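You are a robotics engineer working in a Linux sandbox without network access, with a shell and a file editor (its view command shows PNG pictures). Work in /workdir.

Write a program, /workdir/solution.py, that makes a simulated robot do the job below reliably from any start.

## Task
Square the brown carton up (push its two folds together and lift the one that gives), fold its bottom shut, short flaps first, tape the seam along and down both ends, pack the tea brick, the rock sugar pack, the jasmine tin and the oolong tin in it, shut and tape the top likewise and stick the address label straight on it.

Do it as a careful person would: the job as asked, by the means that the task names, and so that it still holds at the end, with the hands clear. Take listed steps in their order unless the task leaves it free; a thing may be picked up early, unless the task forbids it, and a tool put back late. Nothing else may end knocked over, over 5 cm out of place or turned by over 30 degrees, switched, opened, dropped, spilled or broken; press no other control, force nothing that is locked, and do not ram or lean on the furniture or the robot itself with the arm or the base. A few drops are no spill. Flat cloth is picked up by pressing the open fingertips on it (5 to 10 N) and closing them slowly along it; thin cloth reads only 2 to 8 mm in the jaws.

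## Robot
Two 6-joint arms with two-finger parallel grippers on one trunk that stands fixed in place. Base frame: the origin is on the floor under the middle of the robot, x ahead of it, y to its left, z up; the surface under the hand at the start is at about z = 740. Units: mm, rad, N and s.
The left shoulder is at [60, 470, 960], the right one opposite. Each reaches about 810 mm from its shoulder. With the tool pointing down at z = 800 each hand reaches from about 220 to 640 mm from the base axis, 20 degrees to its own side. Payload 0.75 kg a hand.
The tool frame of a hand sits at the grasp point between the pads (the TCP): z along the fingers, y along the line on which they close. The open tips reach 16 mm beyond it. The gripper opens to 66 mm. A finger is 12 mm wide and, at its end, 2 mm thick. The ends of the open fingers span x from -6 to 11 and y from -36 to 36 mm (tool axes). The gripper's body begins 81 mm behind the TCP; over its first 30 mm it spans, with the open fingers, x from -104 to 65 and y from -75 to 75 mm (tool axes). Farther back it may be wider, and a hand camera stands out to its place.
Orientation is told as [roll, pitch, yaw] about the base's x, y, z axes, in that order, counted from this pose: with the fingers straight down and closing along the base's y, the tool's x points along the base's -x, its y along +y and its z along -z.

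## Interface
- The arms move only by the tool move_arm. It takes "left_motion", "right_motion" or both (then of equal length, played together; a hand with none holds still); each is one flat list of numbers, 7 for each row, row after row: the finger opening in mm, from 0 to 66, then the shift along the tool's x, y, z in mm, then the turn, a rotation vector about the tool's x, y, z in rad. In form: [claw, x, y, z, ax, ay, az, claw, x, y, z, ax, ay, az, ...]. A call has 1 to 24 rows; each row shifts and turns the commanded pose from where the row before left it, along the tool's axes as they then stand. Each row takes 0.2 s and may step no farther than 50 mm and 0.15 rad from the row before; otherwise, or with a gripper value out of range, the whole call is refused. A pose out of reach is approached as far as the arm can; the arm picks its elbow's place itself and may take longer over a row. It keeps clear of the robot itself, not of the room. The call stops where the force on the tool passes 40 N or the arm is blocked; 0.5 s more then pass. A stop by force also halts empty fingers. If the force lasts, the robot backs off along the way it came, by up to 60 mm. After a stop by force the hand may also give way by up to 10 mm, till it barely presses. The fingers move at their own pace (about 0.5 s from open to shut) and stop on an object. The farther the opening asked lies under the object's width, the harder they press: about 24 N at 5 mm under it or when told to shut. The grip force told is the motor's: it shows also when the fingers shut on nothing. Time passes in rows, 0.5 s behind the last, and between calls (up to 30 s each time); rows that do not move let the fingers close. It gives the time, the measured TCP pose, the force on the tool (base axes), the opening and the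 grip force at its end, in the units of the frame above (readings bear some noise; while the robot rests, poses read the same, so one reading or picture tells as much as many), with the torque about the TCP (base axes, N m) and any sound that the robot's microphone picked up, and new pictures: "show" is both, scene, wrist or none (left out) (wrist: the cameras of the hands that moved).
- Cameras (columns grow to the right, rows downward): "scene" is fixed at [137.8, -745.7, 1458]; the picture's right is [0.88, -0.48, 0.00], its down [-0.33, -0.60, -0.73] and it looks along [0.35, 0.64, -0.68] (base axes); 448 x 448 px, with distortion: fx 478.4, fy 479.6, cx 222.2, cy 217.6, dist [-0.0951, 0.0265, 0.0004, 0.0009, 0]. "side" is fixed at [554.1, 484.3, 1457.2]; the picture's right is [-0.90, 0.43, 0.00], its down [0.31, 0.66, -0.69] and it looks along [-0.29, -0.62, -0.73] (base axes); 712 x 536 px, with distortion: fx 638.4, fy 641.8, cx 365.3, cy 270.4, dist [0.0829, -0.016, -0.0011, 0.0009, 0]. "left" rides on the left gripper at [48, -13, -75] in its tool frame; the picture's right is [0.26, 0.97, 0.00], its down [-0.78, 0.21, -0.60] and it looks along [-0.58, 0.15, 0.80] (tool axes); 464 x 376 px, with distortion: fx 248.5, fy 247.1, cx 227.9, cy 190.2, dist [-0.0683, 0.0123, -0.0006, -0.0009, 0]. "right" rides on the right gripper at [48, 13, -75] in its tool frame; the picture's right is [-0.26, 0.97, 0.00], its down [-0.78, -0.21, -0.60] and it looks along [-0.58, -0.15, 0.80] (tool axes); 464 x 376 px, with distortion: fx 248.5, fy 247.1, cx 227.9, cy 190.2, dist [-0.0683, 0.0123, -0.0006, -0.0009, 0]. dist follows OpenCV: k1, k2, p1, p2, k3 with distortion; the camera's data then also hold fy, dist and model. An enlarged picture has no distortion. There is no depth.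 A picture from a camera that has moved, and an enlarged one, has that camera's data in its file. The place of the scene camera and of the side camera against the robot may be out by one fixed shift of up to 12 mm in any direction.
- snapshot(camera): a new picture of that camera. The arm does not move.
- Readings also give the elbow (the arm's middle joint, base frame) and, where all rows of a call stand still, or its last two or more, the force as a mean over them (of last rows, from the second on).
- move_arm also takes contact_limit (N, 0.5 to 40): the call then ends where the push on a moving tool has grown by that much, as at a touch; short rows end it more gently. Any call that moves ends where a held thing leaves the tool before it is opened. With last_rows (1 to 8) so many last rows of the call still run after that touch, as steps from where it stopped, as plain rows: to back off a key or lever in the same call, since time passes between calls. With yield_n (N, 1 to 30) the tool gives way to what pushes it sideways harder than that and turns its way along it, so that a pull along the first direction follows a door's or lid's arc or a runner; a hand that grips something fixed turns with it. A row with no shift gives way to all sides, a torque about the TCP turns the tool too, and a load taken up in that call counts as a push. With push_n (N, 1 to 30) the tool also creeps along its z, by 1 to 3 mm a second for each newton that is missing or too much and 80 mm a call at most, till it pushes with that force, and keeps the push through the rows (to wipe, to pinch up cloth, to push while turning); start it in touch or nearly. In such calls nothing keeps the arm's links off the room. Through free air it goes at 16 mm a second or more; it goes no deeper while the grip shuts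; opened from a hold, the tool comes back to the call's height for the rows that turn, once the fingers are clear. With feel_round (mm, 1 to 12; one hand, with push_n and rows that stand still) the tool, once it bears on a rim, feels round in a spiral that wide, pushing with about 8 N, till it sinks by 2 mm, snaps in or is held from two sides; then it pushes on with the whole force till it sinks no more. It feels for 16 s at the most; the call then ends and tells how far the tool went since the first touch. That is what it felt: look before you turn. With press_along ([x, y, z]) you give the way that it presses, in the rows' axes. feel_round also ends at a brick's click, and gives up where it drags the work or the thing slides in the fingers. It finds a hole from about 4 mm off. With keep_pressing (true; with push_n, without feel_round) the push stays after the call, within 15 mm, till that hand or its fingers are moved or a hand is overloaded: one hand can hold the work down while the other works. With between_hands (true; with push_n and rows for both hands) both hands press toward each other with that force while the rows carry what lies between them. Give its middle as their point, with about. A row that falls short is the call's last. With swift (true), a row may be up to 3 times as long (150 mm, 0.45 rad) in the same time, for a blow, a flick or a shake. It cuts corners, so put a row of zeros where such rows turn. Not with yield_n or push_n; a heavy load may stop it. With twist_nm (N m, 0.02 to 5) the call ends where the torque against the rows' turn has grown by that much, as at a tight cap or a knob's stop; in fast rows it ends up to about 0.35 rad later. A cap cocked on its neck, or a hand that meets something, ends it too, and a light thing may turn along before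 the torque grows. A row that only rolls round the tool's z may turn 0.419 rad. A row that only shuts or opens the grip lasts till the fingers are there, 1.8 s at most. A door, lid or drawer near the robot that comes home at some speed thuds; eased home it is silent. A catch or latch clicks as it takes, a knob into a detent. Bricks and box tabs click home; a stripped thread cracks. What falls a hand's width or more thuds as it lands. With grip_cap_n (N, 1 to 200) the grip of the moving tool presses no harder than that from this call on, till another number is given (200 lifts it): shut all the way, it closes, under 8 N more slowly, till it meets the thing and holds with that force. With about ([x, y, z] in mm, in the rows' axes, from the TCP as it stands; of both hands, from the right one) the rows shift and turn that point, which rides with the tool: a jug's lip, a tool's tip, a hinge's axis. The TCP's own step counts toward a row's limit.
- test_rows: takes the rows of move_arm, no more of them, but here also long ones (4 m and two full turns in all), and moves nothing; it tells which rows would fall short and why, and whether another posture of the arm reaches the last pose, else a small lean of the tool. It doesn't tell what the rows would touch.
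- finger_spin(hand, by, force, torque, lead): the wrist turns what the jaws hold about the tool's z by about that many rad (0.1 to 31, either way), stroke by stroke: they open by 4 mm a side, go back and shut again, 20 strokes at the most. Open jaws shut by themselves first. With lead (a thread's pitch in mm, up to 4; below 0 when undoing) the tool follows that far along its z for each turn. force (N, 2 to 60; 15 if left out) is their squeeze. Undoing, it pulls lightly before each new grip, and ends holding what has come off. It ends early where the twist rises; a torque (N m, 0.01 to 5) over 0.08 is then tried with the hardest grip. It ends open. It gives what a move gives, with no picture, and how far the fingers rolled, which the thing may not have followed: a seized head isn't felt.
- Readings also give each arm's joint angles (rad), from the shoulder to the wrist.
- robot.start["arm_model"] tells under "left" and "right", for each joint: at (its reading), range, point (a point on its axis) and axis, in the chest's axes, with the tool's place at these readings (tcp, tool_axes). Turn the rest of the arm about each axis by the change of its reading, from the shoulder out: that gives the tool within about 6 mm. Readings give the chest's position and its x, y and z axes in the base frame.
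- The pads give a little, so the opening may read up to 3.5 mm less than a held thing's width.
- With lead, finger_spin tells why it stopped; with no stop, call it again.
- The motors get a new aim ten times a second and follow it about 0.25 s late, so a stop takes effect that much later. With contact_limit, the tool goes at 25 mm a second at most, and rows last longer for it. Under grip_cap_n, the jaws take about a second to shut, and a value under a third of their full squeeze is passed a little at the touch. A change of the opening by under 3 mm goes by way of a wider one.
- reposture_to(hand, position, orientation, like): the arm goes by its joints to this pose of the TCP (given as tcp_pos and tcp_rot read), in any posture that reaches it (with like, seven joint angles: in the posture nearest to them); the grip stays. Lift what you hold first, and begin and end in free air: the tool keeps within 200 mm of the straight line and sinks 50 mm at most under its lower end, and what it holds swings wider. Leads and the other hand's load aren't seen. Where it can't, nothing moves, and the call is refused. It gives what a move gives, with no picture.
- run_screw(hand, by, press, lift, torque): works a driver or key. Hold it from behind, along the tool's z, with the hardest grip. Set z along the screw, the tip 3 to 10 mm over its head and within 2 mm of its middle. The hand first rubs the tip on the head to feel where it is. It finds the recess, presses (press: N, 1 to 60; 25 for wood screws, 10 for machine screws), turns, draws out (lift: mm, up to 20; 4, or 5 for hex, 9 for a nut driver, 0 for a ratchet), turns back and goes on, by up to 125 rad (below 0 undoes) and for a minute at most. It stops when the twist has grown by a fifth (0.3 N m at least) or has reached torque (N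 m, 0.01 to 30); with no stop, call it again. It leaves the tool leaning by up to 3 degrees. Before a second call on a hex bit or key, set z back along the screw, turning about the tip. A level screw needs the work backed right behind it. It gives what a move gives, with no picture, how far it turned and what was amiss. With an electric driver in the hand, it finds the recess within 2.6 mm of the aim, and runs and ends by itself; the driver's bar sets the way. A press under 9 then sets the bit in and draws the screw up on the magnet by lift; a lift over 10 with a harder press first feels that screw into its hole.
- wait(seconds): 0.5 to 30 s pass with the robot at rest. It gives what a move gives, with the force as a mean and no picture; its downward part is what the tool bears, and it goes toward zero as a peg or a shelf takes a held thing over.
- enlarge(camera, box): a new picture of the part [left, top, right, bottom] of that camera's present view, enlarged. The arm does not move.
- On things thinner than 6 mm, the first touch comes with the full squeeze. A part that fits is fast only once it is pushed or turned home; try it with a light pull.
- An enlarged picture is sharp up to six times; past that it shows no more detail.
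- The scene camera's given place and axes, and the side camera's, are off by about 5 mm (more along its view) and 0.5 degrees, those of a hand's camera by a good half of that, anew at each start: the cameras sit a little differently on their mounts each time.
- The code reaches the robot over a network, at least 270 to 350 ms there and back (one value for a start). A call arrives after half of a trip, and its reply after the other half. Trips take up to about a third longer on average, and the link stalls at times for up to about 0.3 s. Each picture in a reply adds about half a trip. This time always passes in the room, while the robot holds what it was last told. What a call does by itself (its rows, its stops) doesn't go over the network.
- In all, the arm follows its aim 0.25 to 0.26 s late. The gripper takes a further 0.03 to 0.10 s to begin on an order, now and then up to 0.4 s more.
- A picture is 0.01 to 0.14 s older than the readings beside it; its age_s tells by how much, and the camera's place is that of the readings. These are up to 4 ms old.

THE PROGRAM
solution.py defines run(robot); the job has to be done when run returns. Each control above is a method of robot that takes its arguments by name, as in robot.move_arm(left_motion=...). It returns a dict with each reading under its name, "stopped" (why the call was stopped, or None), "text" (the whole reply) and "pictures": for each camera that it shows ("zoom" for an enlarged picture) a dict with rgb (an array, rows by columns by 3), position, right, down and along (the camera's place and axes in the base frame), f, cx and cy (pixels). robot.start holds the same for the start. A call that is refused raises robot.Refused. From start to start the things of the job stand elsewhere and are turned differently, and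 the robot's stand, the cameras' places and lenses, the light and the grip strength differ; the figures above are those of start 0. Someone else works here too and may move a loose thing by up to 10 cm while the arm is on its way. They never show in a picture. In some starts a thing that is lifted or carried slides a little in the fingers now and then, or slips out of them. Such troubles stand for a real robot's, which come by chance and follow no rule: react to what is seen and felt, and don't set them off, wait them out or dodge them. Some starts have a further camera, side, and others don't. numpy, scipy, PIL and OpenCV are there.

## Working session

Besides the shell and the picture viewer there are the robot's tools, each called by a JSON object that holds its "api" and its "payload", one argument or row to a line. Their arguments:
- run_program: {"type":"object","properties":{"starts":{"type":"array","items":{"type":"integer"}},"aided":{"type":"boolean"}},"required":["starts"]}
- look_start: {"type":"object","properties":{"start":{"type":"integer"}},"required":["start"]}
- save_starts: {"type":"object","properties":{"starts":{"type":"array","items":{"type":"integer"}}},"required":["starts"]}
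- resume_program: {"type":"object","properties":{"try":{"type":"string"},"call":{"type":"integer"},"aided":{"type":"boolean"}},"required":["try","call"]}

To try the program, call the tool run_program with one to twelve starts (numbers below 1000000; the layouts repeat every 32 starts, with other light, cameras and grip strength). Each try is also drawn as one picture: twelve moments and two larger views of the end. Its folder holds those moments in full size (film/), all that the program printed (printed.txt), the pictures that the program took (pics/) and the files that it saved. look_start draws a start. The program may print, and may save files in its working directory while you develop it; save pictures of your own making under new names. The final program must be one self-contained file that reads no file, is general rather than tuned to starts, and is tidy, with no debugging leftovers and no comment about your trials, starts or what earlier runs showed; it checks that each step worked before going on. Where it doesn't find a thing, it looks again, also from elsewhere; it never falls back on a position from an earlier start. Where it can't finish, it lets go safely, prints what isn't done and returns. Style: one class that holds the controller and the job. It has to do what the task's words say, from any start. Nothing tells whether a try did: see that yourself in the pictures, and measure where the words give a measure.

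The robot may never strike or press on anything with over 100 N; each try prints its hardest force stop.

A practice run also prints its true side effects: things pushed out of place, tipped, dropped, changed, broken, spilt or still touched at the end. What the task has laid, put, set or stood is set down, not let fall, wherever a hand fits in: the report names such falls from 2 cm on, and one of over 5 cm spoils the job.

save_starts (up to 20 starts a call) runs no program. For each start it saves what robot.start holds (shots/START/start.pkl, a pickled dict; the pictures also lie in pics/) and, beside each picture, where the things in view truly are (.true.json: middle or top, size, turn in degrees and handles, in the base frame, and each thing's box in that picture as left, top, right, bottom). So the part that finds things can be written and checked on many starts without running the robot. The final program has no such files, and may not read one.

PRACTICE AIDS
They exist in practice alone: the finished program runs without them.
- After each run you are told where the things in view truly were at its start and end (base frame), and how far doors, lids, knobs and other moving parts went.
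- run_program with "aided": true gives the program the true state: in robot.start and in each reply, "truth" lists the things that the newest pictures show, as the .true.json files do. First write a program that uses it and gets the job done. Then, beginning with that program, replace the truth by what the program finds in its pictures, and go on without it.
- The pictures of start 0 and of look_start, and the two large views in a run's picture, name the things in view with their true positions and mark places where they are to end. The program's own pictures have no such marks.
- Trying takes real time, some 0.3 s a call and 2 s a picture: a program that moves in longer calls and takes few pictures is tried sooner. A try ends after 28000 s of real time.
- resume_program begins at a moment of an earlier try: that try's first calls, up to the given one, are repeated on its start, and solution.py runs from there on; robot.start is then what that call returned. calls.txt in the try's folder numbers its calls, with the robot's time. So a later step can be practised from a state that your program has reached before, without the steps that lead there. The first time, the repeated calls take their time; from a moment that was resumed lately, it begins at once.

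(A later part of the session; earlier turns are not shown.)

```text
truly, parts that move: brown carton left bottom flap turns from 90 (shut) to 0 (open) degrees: 0 at the start, 0 to 117.9 on the way, 89.7 at the end; brown carton front bottom flap turns from 90 (shut) to 0 (open) degrees: 0 at the start, -0.3 to 90.3 on the way, 90 at the end; brown carton left wall turns from 90 (shut) to 0 (open) degrees: 2 at the start, 2 to 135 on the way, 89.9 at the end; brown carton back bottom flap turns from 90 (shut) to 0 (open) degrees: 0 at the start, -2 to 90.3 on the way, 90 at the end; brown carton back wall turns from 90 (shut) to 0 (open) degrees: 178 at the start, 45 to 178 on the way, 90.1 at the end; brown carton right bottom flap turns from 90 (shut) to 0 (open) degrees: -0 at the start, -0 to 106.1 on the way, 89.7 at the end; brown carton left top flap turns from 90 (shut) to 0 (open) degrees: 0 at the start, 0 to 121.7 on the way, 90 at the end; brown carton front top flap turns from 90 (shut) to 0 (open) degrees: 0 at the start, -1.6 to 90.3 on the way, 90.3 at the end
549 Once more, as the tape gun is not in the hand.
559 Once more, as the tape gun is out of reach.
565 Once more, as the tape gun is out of reach.
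571 Once more, as the tape gun is out of reach.
577 Once more, as the tape gun is out of reach.
596 !! step 10 taping the top: the tape gun was missed ['attempt', 'put_gun_back', 'fetch_gun', 'move_fallen_gun', 'grip_gun']

start 2: the program ran to its end; ended at 1575 s after 741 calls; force stops 2, the hardest at 40 N; side effects: none; picture: runs/105_start2/film.png
truly, at the start (base frame, mm): brown carton middle [461.0, -188.0, 742.0], turned -103.0 degrees; tea brick middle [478.0, 72.0, 753.0], turned 84.0 degrees; brown carton inside top [418.0, -179.0, 823.0], turned -103.0 degrees; rock sugar pack middle [521.0, 254.0, 758.0], turned 140.0 degrees; jasmine tin middle [300.0, 67.0, 760.0], turned 56.0 degrees; oolong tin middle [357.0, 168.0, 760.0], turned -128.0 degrees; address label middle [647.0, 147.0, 815.0], turned -103.0 degrees; brown carton left bottom flap middle [382.0, -140.0, 748.0], turned to 0.0 degrees (shut 90.0, open 0.0); brown carton front bottom flap middle [372.0, -168.0, 742.0], turned to 0.0 degrees (shut 90.0, open 0.0); brown carton back bottom flap middle [337.0, -324.0, 751.0], turned to 0.0 degrees (shut 90.0, open 0.0); brown carton left wall middle [468.0, -159.0, 748.0], turned to 2.0 degrees (shut 90.0, open 0.0); brown carton right bottom flap middle [334.0, -355.0, 745.0], turned to -0.0 degrees (shut 90.0, open 0.0); brown carton back wall middle [426.0, -344.0, 751.0], turned to 178.0 degrees (shut 90.0, open 0.0); brown carton right wall middle [420.0, -374.0, 745.0], turned to 2.0 degrees (shut 90.0, open 0.0); brown carton left top flap middle [553.0, -178.0, 748.0], turned to 0.0 degrees (shut 90.0, open 0.0); brown carton front top flap middle [550.0, -208.0, 742.0], turned to 0.0 degrees (shut 90.0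, open 0.0)
truly, at the end (base frame, mm): brown carton middle [486.0, -180.0, 792.0], turned -69.0 degrees; address label middle [450.0, -198.0, 845.0], turned -160.0 degrees; brown carton back top flap middle [371.0, -223.0, 843.0], turned to 89.8 degrees (shut 90.0, open 0.0); brown carton right top flap middle [435.0, -275.0, 839.0], turned to 89.9 degrees (shut 90.0, open 0.0); brown carton back wall middle [333.0, -238.0, 792.0], turned to 90.1 degrees (shut 90.0, open 0.0); brown carton right wall middle [449.0, -313.0, 792.0], turned to 89.9 degrees (shut 90.0, open 0.0); brown carton front top flap middle [448.0, -194.0, 843.0], turned to 90.2 degrees (shut 90.0, open 0.0); brown carton left top flap middle [385.0, -142.0, 839.0], turned to 89.9 degrees (shut 90.0, open 0.0); brown carton left wall middle [370.0, -104.0, 792.0], turned to 89.9 degrees (shut 90.0, open 0.0)
truly, parts that move: brown carton left bottom flap turns from 90 (shut) to 0 (open) degrees: 0 at the start, 0 to 119.3 on the way, 89.7 at the end; brown carton front bottom flap turns from 90 (shut) to 0 (open) degrees: 0 at the start, -2.3 to 90.3 on the way, 90 at the end; brown carton back bottom flap turns from 90 (shut) to 0 (open) degrees: 0 at the start, -3.7 to 90.3 on the way, 90 at the end; brown carton left wall turns from 90 (shut) to 0 (open) degrees: 2 at the start, 2 to 135 on the way, 89.9 at the end; brown carton right bottom flap turns from 90 (shut) to 0 (open) degrees: -0 at the start, -0 to 103.9 on the way, 89.7 at the end; brown carton back wall turns from 90 (shut) to 0 (open) degrees: 178 at the start, 45 to 178 on the way, 90.1 at the end; brown carton right wall turns from 90 (shut) to 0 (open) degrees: 2 at the start, 2 to 135 on the way, 89.9 at the end;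 brown carton left top flap turns from 90 (shut) to 0 (open) degrees: 0 at the start, 0 to 118.5 on the way, 89.9 at the end
60 Once more, as the arm stopped: stopped in row 5 (left hand): the force on the tool passed its limit at 40 N (the readings are from after the stop); the commanded pose is now the measured one.
82 Once more, as the arm stopped: stopped in row 4 (left hand): the force on the tool passed its limit at 40 N (the readings are from after the stop); the commanded pose is now the measured one.
112 Once more, as the fold did not come up.
done 741 calls, cpu 102

start 31: the program ran to its end; ended at 1718 s after 786 calls; force stops 0; side effects: none; picture: runs/105_start31/film.png
truly, at the start (base frame, mm): brown carton middle [397.0, -85.0, 742.0], turned -62.0 degrees; tea brick middle [373.0, 152.0, 753.0], turned -99.0 degrees; brown carton inside top [358.0, -106.0, 823.0], turned -62.0 degrees; rock sugar pack middle [497.0, 162.0, 758.0], turned -101.0 degrees; jasmine tin middle [252.0, 99.0, 760.0], turned 135.0 degrees; oolong tin middle [350.0, 276.0, 760.0], turned 19.0 degrees; address label middle [617.0, 237.0, 815.0], turned -69.0 degrees; brown carton left bottom flap middle [306.0, -99.0, 748.0], turned to 0.0 degrees (shut 90.0, open 0.0); brown carton front bottom flap middle [317.0, -127.0, 742.0], turned to 0.0 degrees (shut 90.0, open 0.0); brown carton left wall middle [383.0, -58.0, 748.0], turned to 2.0 degrees (shut 90.0, open 0.0); brown carton back bottom flap middle [391.0, -269.0, 751.0], turned to 0.0 degrees (shut 90.0, open 0.0); brown carton back wall middle [472.0, -226.0, 751.0], turned to 178.0 degrees (shut 90.0, open 0.0); brown carton left top flap middle [461.0, -18.0, 748.0], turned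 to 0.0 degrees (shut 90.0, open 0.0); brown carton front top flap middle [478.0, -42.0, 742.0], turned to 0.0 degrees (shut 90.0, open 0.0); brown carton right bottom flap middle [408.0, -294.0, 745.0], turned to -0.0 degrees (shut 90.0, open 0.0); brown carton back top flap middle [553.0, -184.0, 751.0], turned to 0.0 degrees (shut 90.0, open 0.0)
truly, at the end (base frame, mm): brown carton middle [474.0, -179.0, 792.0], turned -69.0 degrees; address label middle [430.0, -192.0, 845.0], turned -160.0 degrees; brown carton back top flap middle [359.0, -222.0, 843.0], turned to 89.9 degrees (shut 90.0, open 0.0); brown carton right top flap middle [423.0, -274.0, 839.0], turned to 90.0 degrees (shut 90.0, open 0.0); brown carton back wall middle [321.0, -236.0, 792.0], turned to 90.1 degrees (shut 90.0, open 0.0); brown carton right wall middle [437.0, -312.0, 792.0], turned to 89.9 degrees (shut 90.0, open 0.0); brown carton front top flap middle [436.0, -193.0, 843.0], turned to 90.2 degrees (shut 90.0, open 0.0); brown carton left top flap middle [373.0, -141.0, 839.0], turned to 90.0 degrees (shut 90.0, open 0.0); brown carton left wall middle [358.0, -103.0, 792.0], turned to 89.9 degrees (shut 90.0, open 0.0); red tape gun middle [489.0, -488.0, 769.0], turned 12.0 degrees
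truly, parts that move: brown carton left bottom flap turns from 90 (shut) to 0 (open) degrees: 0 at the start, -1.2 to 116.4 on the way, 89.7 at the end; brown carton front bottom flap turns from 90 (shut) to 0 (open) degrees: 0 at the start, -0.1 to 90.3 on the way, 90 at the end; brown carton left wall turns from 90 (shut) to 0 (open) degrees: 2 at the start, 2 to 135 on the way, 89.9 at the end; brown carton back bottom flap turns from 90 (shut) to 0 (open) degrees: 0 at the start, -2.1 to 90.3 on the way, 90 at the end; brown carton back wall turns from 90 (shut) to 0 (open) degrees: 178 at the start, 45 to 178 on the way, 90.1 at the end; brown carton left top flap turns from 90 (shut) to 0 (open) degrees: 0 at the start, -0.2 to 116.5 on the way, 90 at the end; brown carton front top flap turns from 90 (shut) to 0 (open) degrees: 0 at the start, -3.1 to 90.3 on the way, 90.2 at the end; brown carton right bottom flap turns from 90 (shut) to 0 (open) degrees: -0 at the start, -0.2 to 106.1 on the way, 89.7 at the end
44 Once more, as the left hand has nowhere to go.
50 Once more, as the left hand has nowhere to go.
58 Once more, as the left hand has nowhere to go.
142 Once more, as the fold did not come up.
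511 Once more, as the arm stopped: stopped in row 4 (right hand): the held thing left the tool; the commanded pose is now the measured one.
done 786 calls, cpu 138

start 13: the program ran to its end; ended at 1510 s after 725 calls; force stops 0; side effects: none; picture: runs/105_start13/film.png
truly, at the start (base frame, mm): brown carton middle [476.0, -53.0, 742.0], turned -84.0 degrees; tea brick middle [460.0, 129.0, 753.0], turned 175.0 degrees; brown carton inside top [432.0, -58.0, 823.0], turned -84.0 degrees; rock sugar pack middle [440.0, 266.0, 758.0], turned 21.0 degrees; jasmine tin middle [340.0, 69.0, 760.0], turned 48.0 degrees; oolong tin middle [305.0, 179.0, 760.0], turned 47.0 degrees; address label middle [598.0, 211.0, 815.0], turned -87.0 degrees; brown carton left bottom flap middle [386.0, -32.0, 748.0], turned to 0.0 degrees (shut 90.0, open 0.0); brown carton front bottom flap middle [385.0, -63.0, 742.0], turned to 0.0 degrees (shut 90.0, open 0.0); label feeder middle [631.0, 213.0, 777.0], turned -87.0 degrees; brown carton left wall middle [473.0, -23.0, 748.0], turned to 2.0 degrees (shut 90.0, open 0.0); brown carton back bottom flap middle [402.0, -222.0, 751.0], turned to 0.0 degrees (shut 90.0, open 0.0); brown carton left top flap middle [560.0, -13.0, 748.0], turned to 0.0 degrees (shut 90.0, open 0.0); brown carton back wall middle [493.0, -212.0, 751.0], turned to 178.0 degrees (shut 90.0, open 0.0); brown carton front top flap middle [567.0, -43.0, 742.0], turned to 0.0 degrees (shut 90.0, open 0.0); brown carton right wall middle [497.0, -242.0, 745.0], turned to 2.0 degrees (shut 90.0, open 0.0)
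truly, at the end (base frame, mm): brown carton middle [485.0, -178.0, 792.0], turned -69.0 degrees; rock sugar pack middle [480.0, 198.0, 758.0], turned 33.0 degrees; address label middle [448.0, -193.0, 845.0], turned -158.0 degrees; brown carton back top flap middle [370.0, -221.0, 843.0], turned to 89.8 degrees (shut 90.0, open 0.0); brown carton right top flap middle [433.0, -274.0, 839.0], turned to 89.8 degrees (shut 90.0, open 0.0); brown carton back wall middle [331.0, -236.0, 793.0], turned to 90.1 degrees (shut 90.0, open 0.0); brown carton right wall middle [447.0, -312.0, 793.0], turned to 89.9 degrees (shut 90.0, open 0.0); brown carton front top flap middle [447.0, -192.0, 843.0], turned to 90.1 degrees (shut 90.0, open 0.0); brown carton left top flap middle [383.0, -140.0, 839.0], turned to 89.8 degrees (shut 90.0, open 0.0); brown carton left wall middle [369.0, -102.0, 793.0], turned to 89.9 degrees (shut 90.0, open 0.0); red tape gun middle [559.0, -479.0, 769.0], turned 25.0 degrees
truly, parts that move: brown carton left bottom flap turns from 90 (shut) to 0 (open) degrees: 0 at the start, 0 to 119.4 on the way, 89.7 at the end; brown carton front bottom flap turns from 90 (shut) to 0 (open) degrees: 0 at the start, -2.3 to 90.3 on the way, 89.9 at the end; brown carton left wall turns from 90 (shut) to 0 (open) degrees: 2 at the start, 2 to 135 on the way, 89.9 at the end; brown carton back bottom flap turns from 90 (shut) to 0 (open) degrees: 0 at the start, -2.7 to 90.3 on the way, 90 at the end; brown carton left top flap turns from 90 (shut) to 0 (open) degrees: 0 at the start, 0 to 120.7 on the way, 89.8 at the end; brown carton back wall turns from 90 (shut) to 0 (open) degrees: 178 at the start, 45 to 178 on the way, 90.1 at the end; brown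 carton front top flap turns from 90 (shut) to 0 (open) degrees: 0 at the start, -2.9 to 90.3 on the way, 90.1 at the end; brown carton right wall turns from 90 (shut) to 0 (open) degrees: 2 at the start, 2 to 135 on the way, 89.9 at the end
208 Once more, as the arm stopped: stopped in row 12 (right hand): the held thing left the tool; the commanded pose is now the measured one.
420 Once more, as the arm stopped: stopped in row 6 (left hand): the held thing left the tool; the commanded pose is now the measured one.
done 725 calls, cpu 106

start 18: the program ran to its end; ended at 1475 s after 690 calls; force stops 0; side effects: none; picture: runs/105_start18/film.png
truly, at the start (base frame, mm): tea brick middle [577.0, 103.0, 753.0], turned 90.0 degrees; brown carton inside top [422.0, -73.0, 823.0], turned -93.0 degrees; rock sugar pack middle [401.0, 223.0, 758.0], turned -87.0 degrees; jasmine tin middle [483.0, 106.0, 760.0], turned -170.0 degrees; oolong tin middle [319.0, 171.0, 760.0], turned 110.0 degrees; address label middle [679.0, 142.0, 815.0], turned -94.0 degrees; brown carton front bottom flap middle [375.0, -70.0, 742.0], turned to 0.0 degrees (shut 90.0, open 0.0); brown carton left bottom flap middle [381.0, -40.0, 748.0], turned to 0.0 degrees (shut 90.0, open 0.0); brown carton back bottom flap middle [368.0, -230.0, 751.0], turned to 0.0 degrees (shut 90.0, open 0.0); brown carton right bottom flap middle [370.0, -260.0, 745.0], turned to -0.0 degrees (shut 90.0, open 0.0); brown carton left wall middle [468.0, -45.0, 748.0], turned to 2.0 degrees (shut 90.0, open 0.0); brown carton back wall middle [459.0, -234.0, 751.0], turned to 178.0 degrees (shut 90.0, open 0.0); brown carton right wall middle [457.0, -265.0, 745.0], turned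 to 2.0 degrees (shut 90.0, open 0.0); brown carton left top flap middle [555.0, -49.0, 748.0], turned to 0.0 degrees (shut 90.0, open 0.0); brown carton front top flap middle [558.0, -79.0, 742.0], turned to 0.0 degrees (shut 90.0, open 0.0); brown carton back top flap middle [550.0, -239.0, 751.0], turned to 0.0 degrees (shut 90.0, open 0.0)
truly, at the end (base frame, mm): brown carton middle [484.0, -175.0, 792.0], turned -69.0 degrees; address label middle [451.0, -190.0, 845.0], turned -159.0 degrees; brown carton back top flap middle [370.0, -219.0, 843.0], turned to 89.9 degrees (shut 90.0, open 0.0); brown carton right top flap middle [434.0, -271.0, 839.0], turned to 89.9 degrees (shut 90.0, open 0.0); brown carton back wall middle [332.0, -234.0, 792.0], turned to 90.1 degrees (shut 90.0, open 0.0); brown carton right wall middle [448.0, -309.0, 792.0], turned to 89.9 degrees (shut 90.0, open 0.0); brown carton front top flap middle [446.0, -190.0, 843.0], turned to 90.2 degrees (shut 90.0, open 0.0); brown carton left top flap middle [383.0, -138.0, 839.0], turned to 89.9 degrees (shut 90.0, open 0.0); brown carton left wall middle [368.0, -100.0, 792.0], turned to 89.9 degrees (shut 90.0, open 0.0); red tape gun middle [509.0, -484.0, 769.0], turned 1.0 degrees
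truly, parts that move: brown carton front bottom flap turns from 90 (shut) to 0 (open) degrees: 0 at the start, 0 to 90.3 on the way, 90 at the end; brown carton left bottom flap turns from 90 (shut) to 0 (open) degrees: 0 at the start, 0 to 118.7 on the way, 89.7 at the end; brown carton back bottom flap turns from 90 (shut) to 0 (open) degrees: 0 at the start, -2 to 90.3 on the way, 90 at the end; brown carton right bottom flap turns from 90 (shut) to 0 (open) degrees: -0 at the start, -0 to 108.5 on the way, 89.7 at the end; brown carton left wall turns from 90 (shut) to 0 (open) degrees: 2 at the start, 2 to 135 on the way, 89.9 at the end; brown carton back wall turns from 90 (shut) to 0 (open) degrees: 178 at the start, 45 to 178 on the way, 90.1 at the end; brown carton right wall turns from 90 (shut) to 0 (open) degrees: 2 at the start, 2 to 135 on the way, 89.9 at the end; brown carton left top flap turns from 90 (shut) to 0 (open) degrees: 0 at the start, 0 to 118.6 on the way, 89.9 at the end
291 Once more, as the arm stopped: stopped in row 9 (left hand): the held thing left the tool; the commanded pose is now the measured one.
done 690 calls, cpu 107

start 5: the program ran to its end; ended at 349 s after 153 calls; force stops 0; side effects: none; picture: runs/105_start5/film.png
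truly, at the start (base frame, mm): brown carton middle [463.0, -113.0, 742.0], turned -91.0 degrees; tea brick middle [404.0, 112.0, 753.0], turned 110.0 degrees; brown carton inside top [418.0, -113.0, 823.0], turned -91.0 degrees; rock sugar pack middle [493.0, 223.0, 758.0], turned -88.0 degrees; jasmine tin middle [306.0, 56.0, 760.0], turned 52.0 degrees; oolong tin middle [340.0, 227.0, 760.0], turned 83.0 degrees; address label middle [585.0, 110.0, 815.0], turned -83.0 degrees; brown carton left bottom flap middle [376.0, -82.0, 748.0], turned to 0.0 degrees (shut 90.0, open 0.0); brown carton front bottom flap middle [372.0, -112.0, 742.0], turned to 0.0 degrees (shut 90.0, open 0.0); brown carton back bottom flap middle [370.0, -272.0, 751.0], turned to 0.0 degrees (shut 90.0, open 0.0); brown carton left wall middle [463.0, -83.0, 748.0], turned to 2.0 degrees (shut 90.0, open 0.0); brown carton right bottom flap middle [374.0, -302.0, 745.0], turned to -0.0 degrees (shut 90.0, open 0.0); brown carton back wall middle [462.0, -273.0, 751.0], turned to 178.0 degrees (shut 90.0, open 0.0); brown carton right wall middle [461.0, -303.0, 745.0], turned to 2.0 degrees (shut 90.0, open 0.0); brown carton left top flap middle [551.0, -84.0, 748.0], turned to 0.0 degrees (shut 90.0, open 0.0); brown carton front top flap middle [554.0, -114.0, 742.0], turned to 0.0 degrees (shut 90.0, open 0.0)
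truly, at the end (base frame, mm): tea brick middle [406.0, 124.0, 753.0], turned 110.0 degrees; brown carton inside top [437.0, -45.0, 823.0], turned -100.0 degrees; rock sugar pack middle [493.0, 223.0, 758.0], turned -88.0 degrees; jasmine tin middle [306.0, 56.0, 760.0], turned 52.0 degrees; oolong tin middle [340.0, 227.0, 760.0], turned 83.0 degrees; address label middle [585.0, 110.0, 815.0], turned -83.0 degrees; red tape gun middle [574.0, -686.0, 769.0], turned 106.0 degrees; brown carton left bottom flap middle [400.0, -8.0, 748.0], turned to 0.0 degrees (shut 90.0, open 0.0); brown carton front bottom flap middle [390.0, -37.0, 742.0], turned to -0.0 degrees (shut 90.0, open 0.0); brown carton left wall middle [486.0, -23.0, 748.0], turned to 2.0 degrees (shut 90.0, open 0.0); label feeder middle [618.0, 114.0, 777.0], turned -83.0 degrees
truly, parts that move: brown carton left bottom flap turns from 90 (shut) to 0 (open) degrees: 0 at the start, 0 to 0 on the way, 0 at the end; brown carton front bottom flap turns from 90 (shut) to 0 (open) degrees: 0 at the start, 0 to 0 on the way, -0 at the end; brown carton back bottom flap turns from 90 (shut) to 0 (open) degrees: 0 at the start, 0 to 0 on the way, 0 at the end; brown carton left wall turns from 90 (shut) to 0 (open) degrees: 2 at the start, 2 to 2 on the way, 2 at the end; brown carton right bottom flap turns from 90 (shut) to 0 (open) degrees: -0 at the start, -0 to -0 on the way, -0 at the end; brown carton back wall turns from 90 (shut) to 0 (open) degrees: 178 at the start, 178 to 178 on the way, 178 at the end; brown carton right wall turns from 90 (shut) to 0 (open) degrees: 2 at the start, 2 to 2 on the way, 2 at the end; brown carton left top flap turns from 90 (shut) to 0 (open) degrees: 0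 at the start, 0 to 0 on the way, 0 at the end
done 38 calls, cpu 36
105 !! ok 0 (array([ 535., -503.,  769.]), 28.0, 0) [[461.0, -562.0, 769.0]] [ 461.9 -559.5   28.7]
137 Once more, as the tape gun is out of reach.
143 Once more, as the tape gun is out of reach.
149 !! drop 1 the tape gun is out of reach

start 9: the program ran to its end; ended at 383 s after 173 calls; force stops 0; side effects: none; picture: runs/105_start9/film.png
truly, at the start (base frame, mm): brown carton middle [501.0, -147.0, 742.0], turned -89.0 degrees; tea brick middle [439.0, 146.0, 753.0], turned 173.0 degrees; brown carton inside top [457.0, -148.0, 823.0], turned -89.0 degrees; rock sugar pack middle [330.0, 125.0, 758.0], turned 40.0 degrees; jasmine tin middle [383.0, 19.0, 760.0], turned -51.0 degrees; oolong tin middle [582.0, 240.0, 760.0], turned 167.0 degrees; address label middle [620.0, 72.0, 815.0], turned -78.0 degrees; brown carton left bottom flap middle [413.0, -119.0, 748.0], turned to 0.0 degrees (shut 90.0, open 0.0); brown carton front bottom flap middle [410.0, -149.0, 742.0], turned to 0.0 degrees (shut 90.0, open 0.0); brown carton left wall middle [501.0, -117.0, 748.0], turned to 2.0 degrees (shut 90.0, open 0.0); brown carton back bottom flap middle [413.0, -309.0, 751.0], turned to 0.0 degrees (shut 90.0, open 0.0); brown carton back wall middle [505.0, -307.0, 751.0], turned to 178.0 degrees (shut 90.0, open 0.0); brown carton right bottom flap middle [418.0, -339.0, 745.0], turned to -0.0 degrees (shut 90.0, open 0.0); brown carton left top flap middle [588.0, -115.0, 748.0], turned to 0.0 degrees (shut 90.0, open 0.0); brown carton front top flap middle [593.0, -145.0, 742.0], turned to 0.0 degrees (shut 90.0, open 0.0); brown carton right wall middle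 [505.0, -337.0, 745.0], turned to 2.0 degrees (shut 90.0, open 0.0)
truly, at the end (base frame, mm): brown carton middle [510.0, -139.0, 742.0], turned -91.0 degrees; tea brick middle [439.0, 146.0, 753.0], turned 173.0 degrees; brown carton inside top [466.0, -138.0, 823.0], turned -91.0 degrees; rock sugar pack middle [330.0, 125.0, 758.0], turned 40.0 degrees; jasmine tin middle [383.0, 19.0, 760.0], turned -51.0 degrees; oolong tin middle [582.0, 240.0, 760.0], turned 167.0 degrees; address label middle [620.0, 72.0, 815.0], turned -78.0 degrees; red tape gun middle [384.0, -492.0, 767.0], turned 160.0 degrees; brown carton right bottom flap middle [418.0, -327.0, 744.0], turned to -0.1 degrees (shut 90.0, open 0.0); brown carton back bottom flap middle [415.0, -297.0, 751.0], turned to 0.5 degrees (shut 90.0, open 0.0); brown carton back wall middle [506.0, -299.0, 751.0], turned to 178.0 degrees (shut 90.0, open 0.0); brown carton back top flap middle [598.0, -301.0, 751.0], turned to 0.0 degrees (shut 90.0, open 0.0); brown carton front bottom flap middle [419.0, -137.0, 742.0], turned to 0.0 degrees (shut 90.0, open 0.0); brown carton left bottom flap middle [424.0, -107.0, 748.0], turned to 0.0 degrees (shut 90.0, open 0.0); brown carton left wall middle [511.0, -109.0, 748.0], turned to 2.0 degrees (shut 90.0, open 0.0)
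truly, parts that move: brown carton left bottom flap turns from 90 (shut) to 0 (open) degrees: 0 at the start, 0 to 0 on the way, 0 at the end; brown carton front bottom flap turns from 90 (shut) to 0 (open) degrees: 0 at the start, 0 to 0 on the way, 0 at the end; brown carton left wall turns from 90 (shut) to 0 (open) degrees: 2 at the start, 2 to 2 on the way, 2 at the end; brown carton back bottom flap turns from 90 (shut) to 0 (open) degrees: 0 at the start, 0 to 0.5 on the way, 0.5 at the end; brown carton back wall turns from 90 (shut) to 0 (open) degrees: 178 at the start, 178 to 178 on the way, 178 at the end; brown carton right bottom flap turns from 90 (shut) to 0 (open) degrees: -0 at the start, -0.1 to -0 on the way, -0.1 at the end; brown carton left top flap turns from 90 (shut) to 0 (open) degrees: 0 at the start, 0 to 0 on the way, 0 at the end; brown carton front top flap turns from 90 (shut) to 0 (open) degrees: 0 at the start, 0 to 0 on the way, 0 at the end
done 37 calls, cpu 36
103 !! ok 0 (array([ 473., -612.,  769.]), 13.0, 0) [[386.0, -650.0, 769.0]] [ 393.4 -623.    15.8]
138 Once more, as the tape gun has been moved.
157 Once more, as the tape gun was missed.
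169 !! drop 1 the tape gun has been moved
```

```bash
cd /workdir; rm -rf tmp/src_105; cp -r src tmp/src_105
grep -H "in carton" runs/105_start*/log.txt | sed 's/runs.105_//; s/log.txt//'; for s in 3 2 22 31; do echo == $s; sed -n '/==== 2/,/==== 3/p' runs/105_start$s/log.txt | grep -v "^     (arr" | sed 's/ [lr] F\[/ F[/g; s/\. / /g; s/\.\]/]/g; s/  */ /g' | cut -c1-150 | head -32; done
```

```text
start1/:   in carton {'tea brick': 167, 'rock sugar pack': 120, 'jasmine tin': 73, 'oolong tin': 47}
start13/:   in carton {'tea brick': 115, 'rock sugar pack': 105, 'jasmine tin': 0, 'oolong tin': 0}
start13/:   in carton {'tea brick': 135, 'rock sugar pack': 128, 'jasmine tin': 62, 'oolong tin': 25}
start14/:   in carton {'tea brick': 175, 'rock sugar pack': 97, 'jasmine tin': 72, 'oolong tin': 31}
start16/:   in carton {'tea brick': 142, 'rock sugar pack': 196, 'jasmine tin': 0, 'oolong tin': 3}
start16/:   in carton {'tea brick': 129, 'rock sugar pack': 96, 'jasmine tin': 68, 'oolong tin': 37}
start18/:   in carton {'tea brick': 0, 'rock sugar pack': 68, 'jasmine tin': 0, 'oolong tin': 0}
start18/:   in carton {'tea brick': 144, 'rock sugar pack': 69, 'jasmine tin': 69, 'oolong tin': 37}
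start2/:   in carton {'tea brick': 117, 'rock sugar pack': 124, 'jasmine tin': 68, 'oolong tin': 36}
start22/:   in carton {'tea brick': 149, 'rock sugar pack': 243, 'jasmine tin': 71, 'oolong tin': 7}
start22/:   in carton {'tea brick': 146, 'rock sugar pack': 112, 'jasmine tin': 75, 'oolong tin': 25}
start26/:   in carton {'tea brick': 154, 'rock sugar pack': 131, 'jasmine tin': 68, 'oolong tin': 31}
start31/:   in carton {'tea brick': 107, 'rock sugar pack': 203, 'jasmine tin': 0, 'oolong tin': 8}
start31/:   in carton {'tea brick': 134, 'rock sugar pack': 108, 'jasmine tin': 72, 'oolong tin': 41}
== 3
==== 2 squaring the carton up
46 flat [ 472.1 -167.5 -90.1] true [-2.1 -2.5 0.1] change [-92.1 -72.5 0.1] 1.0
 JUMP 51 brown carton [-64 -32 0] 22
57 flat [ 439.3 -192.4 -67.3] true [-2 -2.2 0.3] change [-59.3 2.4 -28.7] 1.0
69 flat [ 438.1 -184.4 -73.2] true [-0.7 -2.1 0.2] change [-58.1 -5.6 -22.8] 1.0
79 flat [ 441.3 -183.6 -72.7] true [-2.9 -1.9 -0.3] change [-61.3 -6.4 -23.3] 1.0
90 flat [ 438.8 -178.7 -74.7] true [-1.1 -2.6 -0.3] change [-58.8 -11.3 -21.3] 1.0
 touch left -1.0 [-3.3 -2.5 -0.5]
 touch right -0.3 [-3.3 -2.5 -0.5]
Once more, as the arm stopped: stopped in row 4 (left hand): the force on the tool passed its limit at 40 N (the readings are from after the stop); th
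124 flat [ 442.6 -185.9 -74.5] true [-1.5 -2 0.5] change [-62.6 5.9 -21.5] 1.0
134 flat [ 441 -184.2 -75.7] true [-2.6 -2.4 -0.3] change [-61 4.2 -20.3] 1.0
145 flat [ 439.6 -179.6 -76.5] true [-2.3 -1 0.5] change [-59.6 -10.4 -19.5] 1.0
156 flat [ 439.3 -180.7 -77.3] true [-2.3 -1.3 0.3] change [-59.3 -9.3 -18.7] 1.0
166 flat [ 439.9 -179.4 -76.8] true [-1.9 -2.6 -0.2] change [-59.9 -10.6 -19.2] 1.0
 touch left -1.3 [-1.6 -2.6 0.3]
 touch right -0.6 [-1.6 -2.6 0.3]
Once more, as the arm stopped: stopped in row 3 (left hand): the force on the tool passed its limit at 41 N (the readings are from after the stop); th
198 flat [ 441.6 -182 -76.4] true [-1.3 -2.6 0.4] change [-61.6 2 -19.6] 1.0
208 flat [ 443 -180.4 -75.8] true [-2.7 -2.2 -0.2] change [-63 -9.6 -20.2] 1.0
218 flat [ 443.5 -180.8 -75.6] true [-3.2 -1.8 -0.4] change [-63.5 0.8 -20.4] 1.0
229 flat [ 443.3 -179.7 -75.5] true [-1.6 -1.6 0.5] change [-63.3 -10.3 -20.5] 1.0
239 flat [ 443.8 -178.7 -75 ] true [-2.1 -1.6 -0 ] change [-63.8 -11.3 -21 ] 1.0
 touch left -0.8 [-2.6 -2.4 -0.1]
 touch right -0.1 [-2.6 -2.4 -0.1]
Once more, as the arm stopped: stopped in row 4 (left hand): the force on the tool passed its limit at 40 N (the readings are from after the stop); th
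269 flat [ 444.1 -177.6 -74.9] true [-2.4 -2.7 -0.1] change [-64.1 -12.4 -21.1] 1.0
279 flat [ 443 -177.7 -75 ] true [-1.3 -2.6 -0 ] change [-63 -12.3 -21 ] 1.0
290 flat [ 444.1 -178.3 -75.2] true [-2.4 -2 0.2] change [-64.1 -11.7 -20.8] 1.0
300 flat [ 445.1 -178.3 -75.2] true [-2.4 -2 0.2] change [-65.1 -11.7 -20.8] 1.0
311 flat [ 444.6 -178.6 -75.4] true [-1.9 -2.7 0.4] change [-64.6 -11.4 -20.6] 1.0
 touch left -0.6 [-2.8 -2.9 -0.2]
== 2
==== 2 squaring the carton up
41 flat [ 439.6 -267.4 -102.8] true [ 3.4 1.4 -0.2] change [-39.6 17.4 18.8] 1.0
 JUMP 45 brown carton [-59 19 0] 18
51 flat [ 403.8 -248.9 -84.8] true [ 2.2 1.2 -0.2] change [0 0 0] 1.0
 touch left -2.7 [ 2.2 1.2 -0.2]
 touch right -2.0 [ 2.2 1.2 -0.2]
Once more, as the arm stopped: stopped in row 5 (left hand): the force on the tool passed its limit at 40 N (the readings are from after the stop); th
69 flat [ 403.9 -249.6 -84.8] true [3.5 1.1 0.8] change [0 0 0] 1.0
 touch left -2.6 [3.5 1.1 0.8]
 touch right -2.3 [3.5 1.1 0.8]
Once more, as the arm stopped: stopped in row 4 (left hand): the force on the tool passed its limit at 40 N (the readings are from after the stop); th
91 flat [ 403.7 -250.1 -84.6] true [3.7 0.5 0.6] change [0 0 0] 1.0
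 touch left -2.2 [3.7 0.5 0.6]
 touch right -2.0 [3.7 0.5 0.6]
106 push F[ 0 13 -2] lag[1 6 1] g0 F[ 2 -15 1] lag[-4 5 -0] g0 
107 lift F[-1 13 -1] lag[-0 5 1] g0 F[ 3 -13 -2] lag[-6 5 -1] g0 
109 40 F[0 1 9] lag[1 4 1] g0 F[ 0 -1 -3] lag[-4 12 -1] g0 
111 84 F[ 5 -5 -0] lag[-2 3 -0] g0 F[-4 -1 -1] lag[-14 4 -18] g0 
Once more, as the fold did not come up.
120 flat [ 404.2 -252.3 -84.5] true [3.2 0.7 0.5] change [0 0 0] 1.0
 touch left -2.9 [3.2 0.7 0.5]
 touch right -2.0 [3.2 0.7 0.5]
130 push F[-0 15 1] lag[1 4 0] g0 F[ 4 -16 -1] lag[-4 2 -2] g0 
131 lift F[-1 13 -1] lag[1 3 1] g0 F[ 2 -14 -2] lag[-6 3 -4] g0 
133 40 F[ 1 2 14] lag[1 3 1] g0 F[ 1 -6 1] lag[ 1 -0 0] g0 
135 84 F[ 4 -2 1] lag[2 3 1] g0 F[-1 -5 19] lag[ 1 2 -0] g0 
138 137 F[ 4 -4 -1] lag[-1 1 2] g0 F[-4 -7 12] lag[ 1 -4 -1] g0 
[2 call 140 t 391 cpu 41]
==== 3 standing it bottom up
== 22
==== 2 squaring the carton up
40 flat [ 411.4 -209.7 -9.3] true [-3.4 7.2 0.3] change [-51.4 -10.3 -68.7] 1.0
 JUMP 48 brown carton [-2 39 0] -40
50 flat [ 382.1 -218 -49.4] true [-2.6 6.6 0.4] change [-22.1 -2 -28.6] 1.0
61 flat [ 363.6 -219.5 -77.1] true [-3.6 6.6 0.1] change [0 0 0] 1.0
 touch left -4.5 [-3.6 6.6 0.1]
 touch right -2.1 [-3.6 6.6 0.1]
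Once more, as the arm stopped: stopped in row 4 (left hand): the force on the tool passed its limit at 40 N (the readings are from after the stop); th
82 flat [ 363.8 -219.2 -77.1] true [-3.8 6.2 0.1] change [0 0 0] 1.0
 touch left -4.0 [-3.8 6.2 0.1]
 touch right -2.2 [-3.8 6.2 0.1]
96 push F[-6 16 -1] lag[-0 -0 2] g0 F[ 5 -13 0] lag[-4 2 -1] g0 
97 lift F[-4 13 -1] lag[-0 -0 2] g0 F[ 4 -11 -2] lag[-5 3 -2] g0 
99 40 F[-2 3 10] lag[-1 2 -1] g0 F[ 1 -6 -1] lag[-0 -1 -0] g0 
101 84 F[ 1 1 -1] lag[ 2 3 -1] g0 F[ 0 -6 24] lag[ 2 -1 -1] g0 
104 137 F[ 2 -4 0] lag[1 0 0] g0 F[-5 -6 13] lag[ 4 -6 0] g0 
[2 call 106 t 285 cpu 36]
==== 3 standing it bottom up
== 31
==== 2 squaring the carton up
92 flat [ 436.4 -156.8 -62.2] true [-1.8 1.2 0.2] change [-96.4 -83.2 -33.8] 1.0
 JUMP 96 brown carton [-46 -77 0] -29
 JUMP 99 red tape gun [ -1 -86 0] 9
102 flat [ 351.3 -242.9 -91.5] true [-4.1 1.9 -0.5] change [-11.3 -37.1 -4.5] 1.0
 JUMP 107 brown carton [ 1 -35 0] -4
114 flat [ 345.1 -277.2 -95.4] true [-3.5 1.6 -0.6] change [-5.1 7.2 -6.6] 1.0
126 flat [ 344.7 -272.9 -101.5] true [-3.4 1.7 -0.5] change [0 0 0] 1.0
 touch left -1.1 [-3.4 1.7 -0.5]
 touch right -2.0 [-3.4 1.7 -0.5]
136 push F[ 1 13 -0] lag[0 1 3] g0 F[ -0 -14 -0] lag[-3 3 -1] g0 
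137 lift F[ 4 10 -2] lag[-0 1 3] g0 F[ -2 -13 -3] lag[-4 3 -2] g0 
139 40 F[-4 -1 9] lag[-25 -14 2] g0 F[-1 -0 -3] lag[-3 5 -1] g0 
141 84 F[ 2 -7 0] lag[-17 -10 1] g0 F[-3 -1 -0] lag[-12 -1 -15] g0 
Once more, as the fold did not come up.
150 flat [ 336.6 -294.8 -96.2] true [-4.4 1.4 -0.8] change [ 3.4 24.8 -5.8] 1.0
162 flat [ 345.5 -273.9 -100.2] true [-3.8 2.4 -0.8] change [-5.5 3.9 -1.8] 1.0
177 flat [ 342.4 -271.8 -101 ] true [-2.7 2.3 0 ] change [0 0 0] 1.0
 touch left -1.2 [-2.7 2.3 0 ]
 touch right -1.8 [-2.7 2.3 0 ]
189 push F[ 7 9 -1] lag[5 1 2] g0 F[ -1 -14 -1] lag[-2 4 0] g0 
190 lift F[ 5 6 -2] lag[ 3 -0 2] g0 F[ -2 -11 -4] lag[-3 4 -1] g0 
192 40 F[ 4 -4 8] lag[3 1 1] g0 F[-2 -7 -1] lag[ 1 -2 1] g0 
194 84 F[ 2 -0 3] lag[2 2 1] g0 F[-3 -5 19] lag[ 0 -2 -0] g0 
197 137 F[ 4 -4 0] lag[2 3 0] g0 F[-4 -6 13] lag[ 1 -3 1] g0 
[2 call 199 t 529 cpu 65]
==== 3 standing it bottom up
```

```bash
cd /workdir && ls src tmp | head -100 && wc -l src/*.py && cat build.sh && cat tmp/run.py && ls runs | tail -30
```

```text
src:
a_base.py
b_vision.py
c_control.py
d_square.py
e_shut.py
f_tape.py
g_turn.py
h_pack.py
i_label.py
x_job.py
y_run.py
z_dev.py

tmp:
057_start6.pkl
058_start14.pkl
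058_start16.pkl
a.py
board.py
c1.py
c2.py
c3.py
c4.py
cal1.py
cal2.py
cal3.py
cal4.py
clr.py
col.py
col2.py
core.py
d1.py
d10.py
d11.py
d12.py
d13.py
d14.py
d2.py
d3.py
d4.py
d5.py
d6.py
d7.py
d8.py
d9.py
dry.py
e103.py
e104.py
err1.py
fing0.pkl
fing1.pkl
fing2.pkl
fr.py
fr2.py
fric.py
g1.py
g2.py
g3.py
g4.py
g5.py
g6.py
k1.py
k2.py
k3.py
lay.pkl
lay.py
lay0.png
lay1.png
lay2.pkl
load.log
mklay.py
o.png
off.py
ov.py
p5.txt
p8.txt
p_4 0 0.txt
p_4 12 10.txt
p_7 -10 -8.txt
p_7 0 0.txt
pack.py
pack2.py
pack3.py
pack4.py
run.py
s.png
sh.sh
src_104
src_105
stiff.py
stiff2.py
stiff3.py
t1.py
t2.py
t3.py
t4.py
t5.py
v1.py
v2.py
   259 src/a_base.py
   392 src/b_vision.py
   602 src/c_control.py
   197 src/d_square.py
    94 src/e_shut.py
   346 src/f_tape.py
    61 src/g_turn.py
   196 src/h_pack.py
    98 src/i_label.py
    29 src/x_job.py
     4 src/y_run.py
   180 src/z_dev.py
  2458 total
#!/bin/bash
# build.sh [tail.py] : with a tail builds the dev version
cd /workdir
if [ -n "$1" ]; then cat src/[a-x]_*.py src/z_dev.py "$1" > solution.py; echo "DEADLINE = $(( $(date +%s) + 60 * ${2:-50} ))" >> solution.py; else cat src/[a-y]_*.py > solution.py; fi
python3 -c "import ast;ast.parse(open('solution.py').read())"

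FP = {5: [327.8, 133.0, 1040.2], 9: [339.1, 100.3, 1035.7], 13: [360.6, 211.5, 1018.6]}
def which(robot):
    return next((s for s, p in FP.items() if np.abs(np.array(p) - robot.start['left_tcp_pos']).max() < 1.5), None)

def drops(robot, s):
    j = job(robot, stop=0)
    for k in range(5):
        print('==== drop', k)
        j.attempt(j.take_gun)
        p, a = j.aim('right')
        to = [(430, -520, 1000), (400, -560, 1080), (450, -560, 960), (420, -600, 1040), (440, -500, 1120)][(k + s) % 5]
        j.go('right', (np.array(to, float), turn(Z, [0, 25, -20, 40, 10][k]) @ a), step=25)
        j.grip('right', 50) if k % 2 else j.grip('right', 30)
        j.robot.wait(seconds=3); j.grip('right', 60); j.snap('scene')
        j.note('tape gun', np.r_[j.carried('right')[0][:2], 0]); j.fallen.add('tape gun'); j.arms['right'].load = EMPTY
        print('   fell', j.true_place('red tape gun'), j.robot.T['red tape gun']['handles'])
        try:
            j.attempt(j.put_gun_back, tries=3)
        except Trouble as t:
            print('!! drop', k, t); j.snap(*j.cameras); return
        print('!! ok', k, j.true_place('red tape gun'), j.robot.T['red tape gun']['handles'], j.homes['tape gun'])

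def slides(j):
    home = j.homes['carton']
    for goal in (home + (45, -15, 22), home):
        j.homes['carton'] = goal; print('==== slide to', goal); j.attempt(j.line_up)

@guarded
def run(robot):
    s = which(robot)
    if s in (5, 9):
        return drops(robot, s)
    if s == 13:
        for name in ('tape', 'label'):
            setattr(Dev, name, lambda j, f=getattr(Packer, name), name=name: (None if name == 'tape' and j.carton.sealed else slides(j), f(j)))
    job(robot)
097_start20
098_start20
099_start20
100_start20
101_start14
101_start7
102_start0
102_start1
102_start12
102_start14
102_start16
102_start2
102_start22
102_start26
102_start3
102_start31
103_start2
104_start22
105_start1
105_start13
105_start14
105_start16
105_start18
105_start2
105_start22
105_start26
105_start3
105_start31
105_start5
105_start9
```

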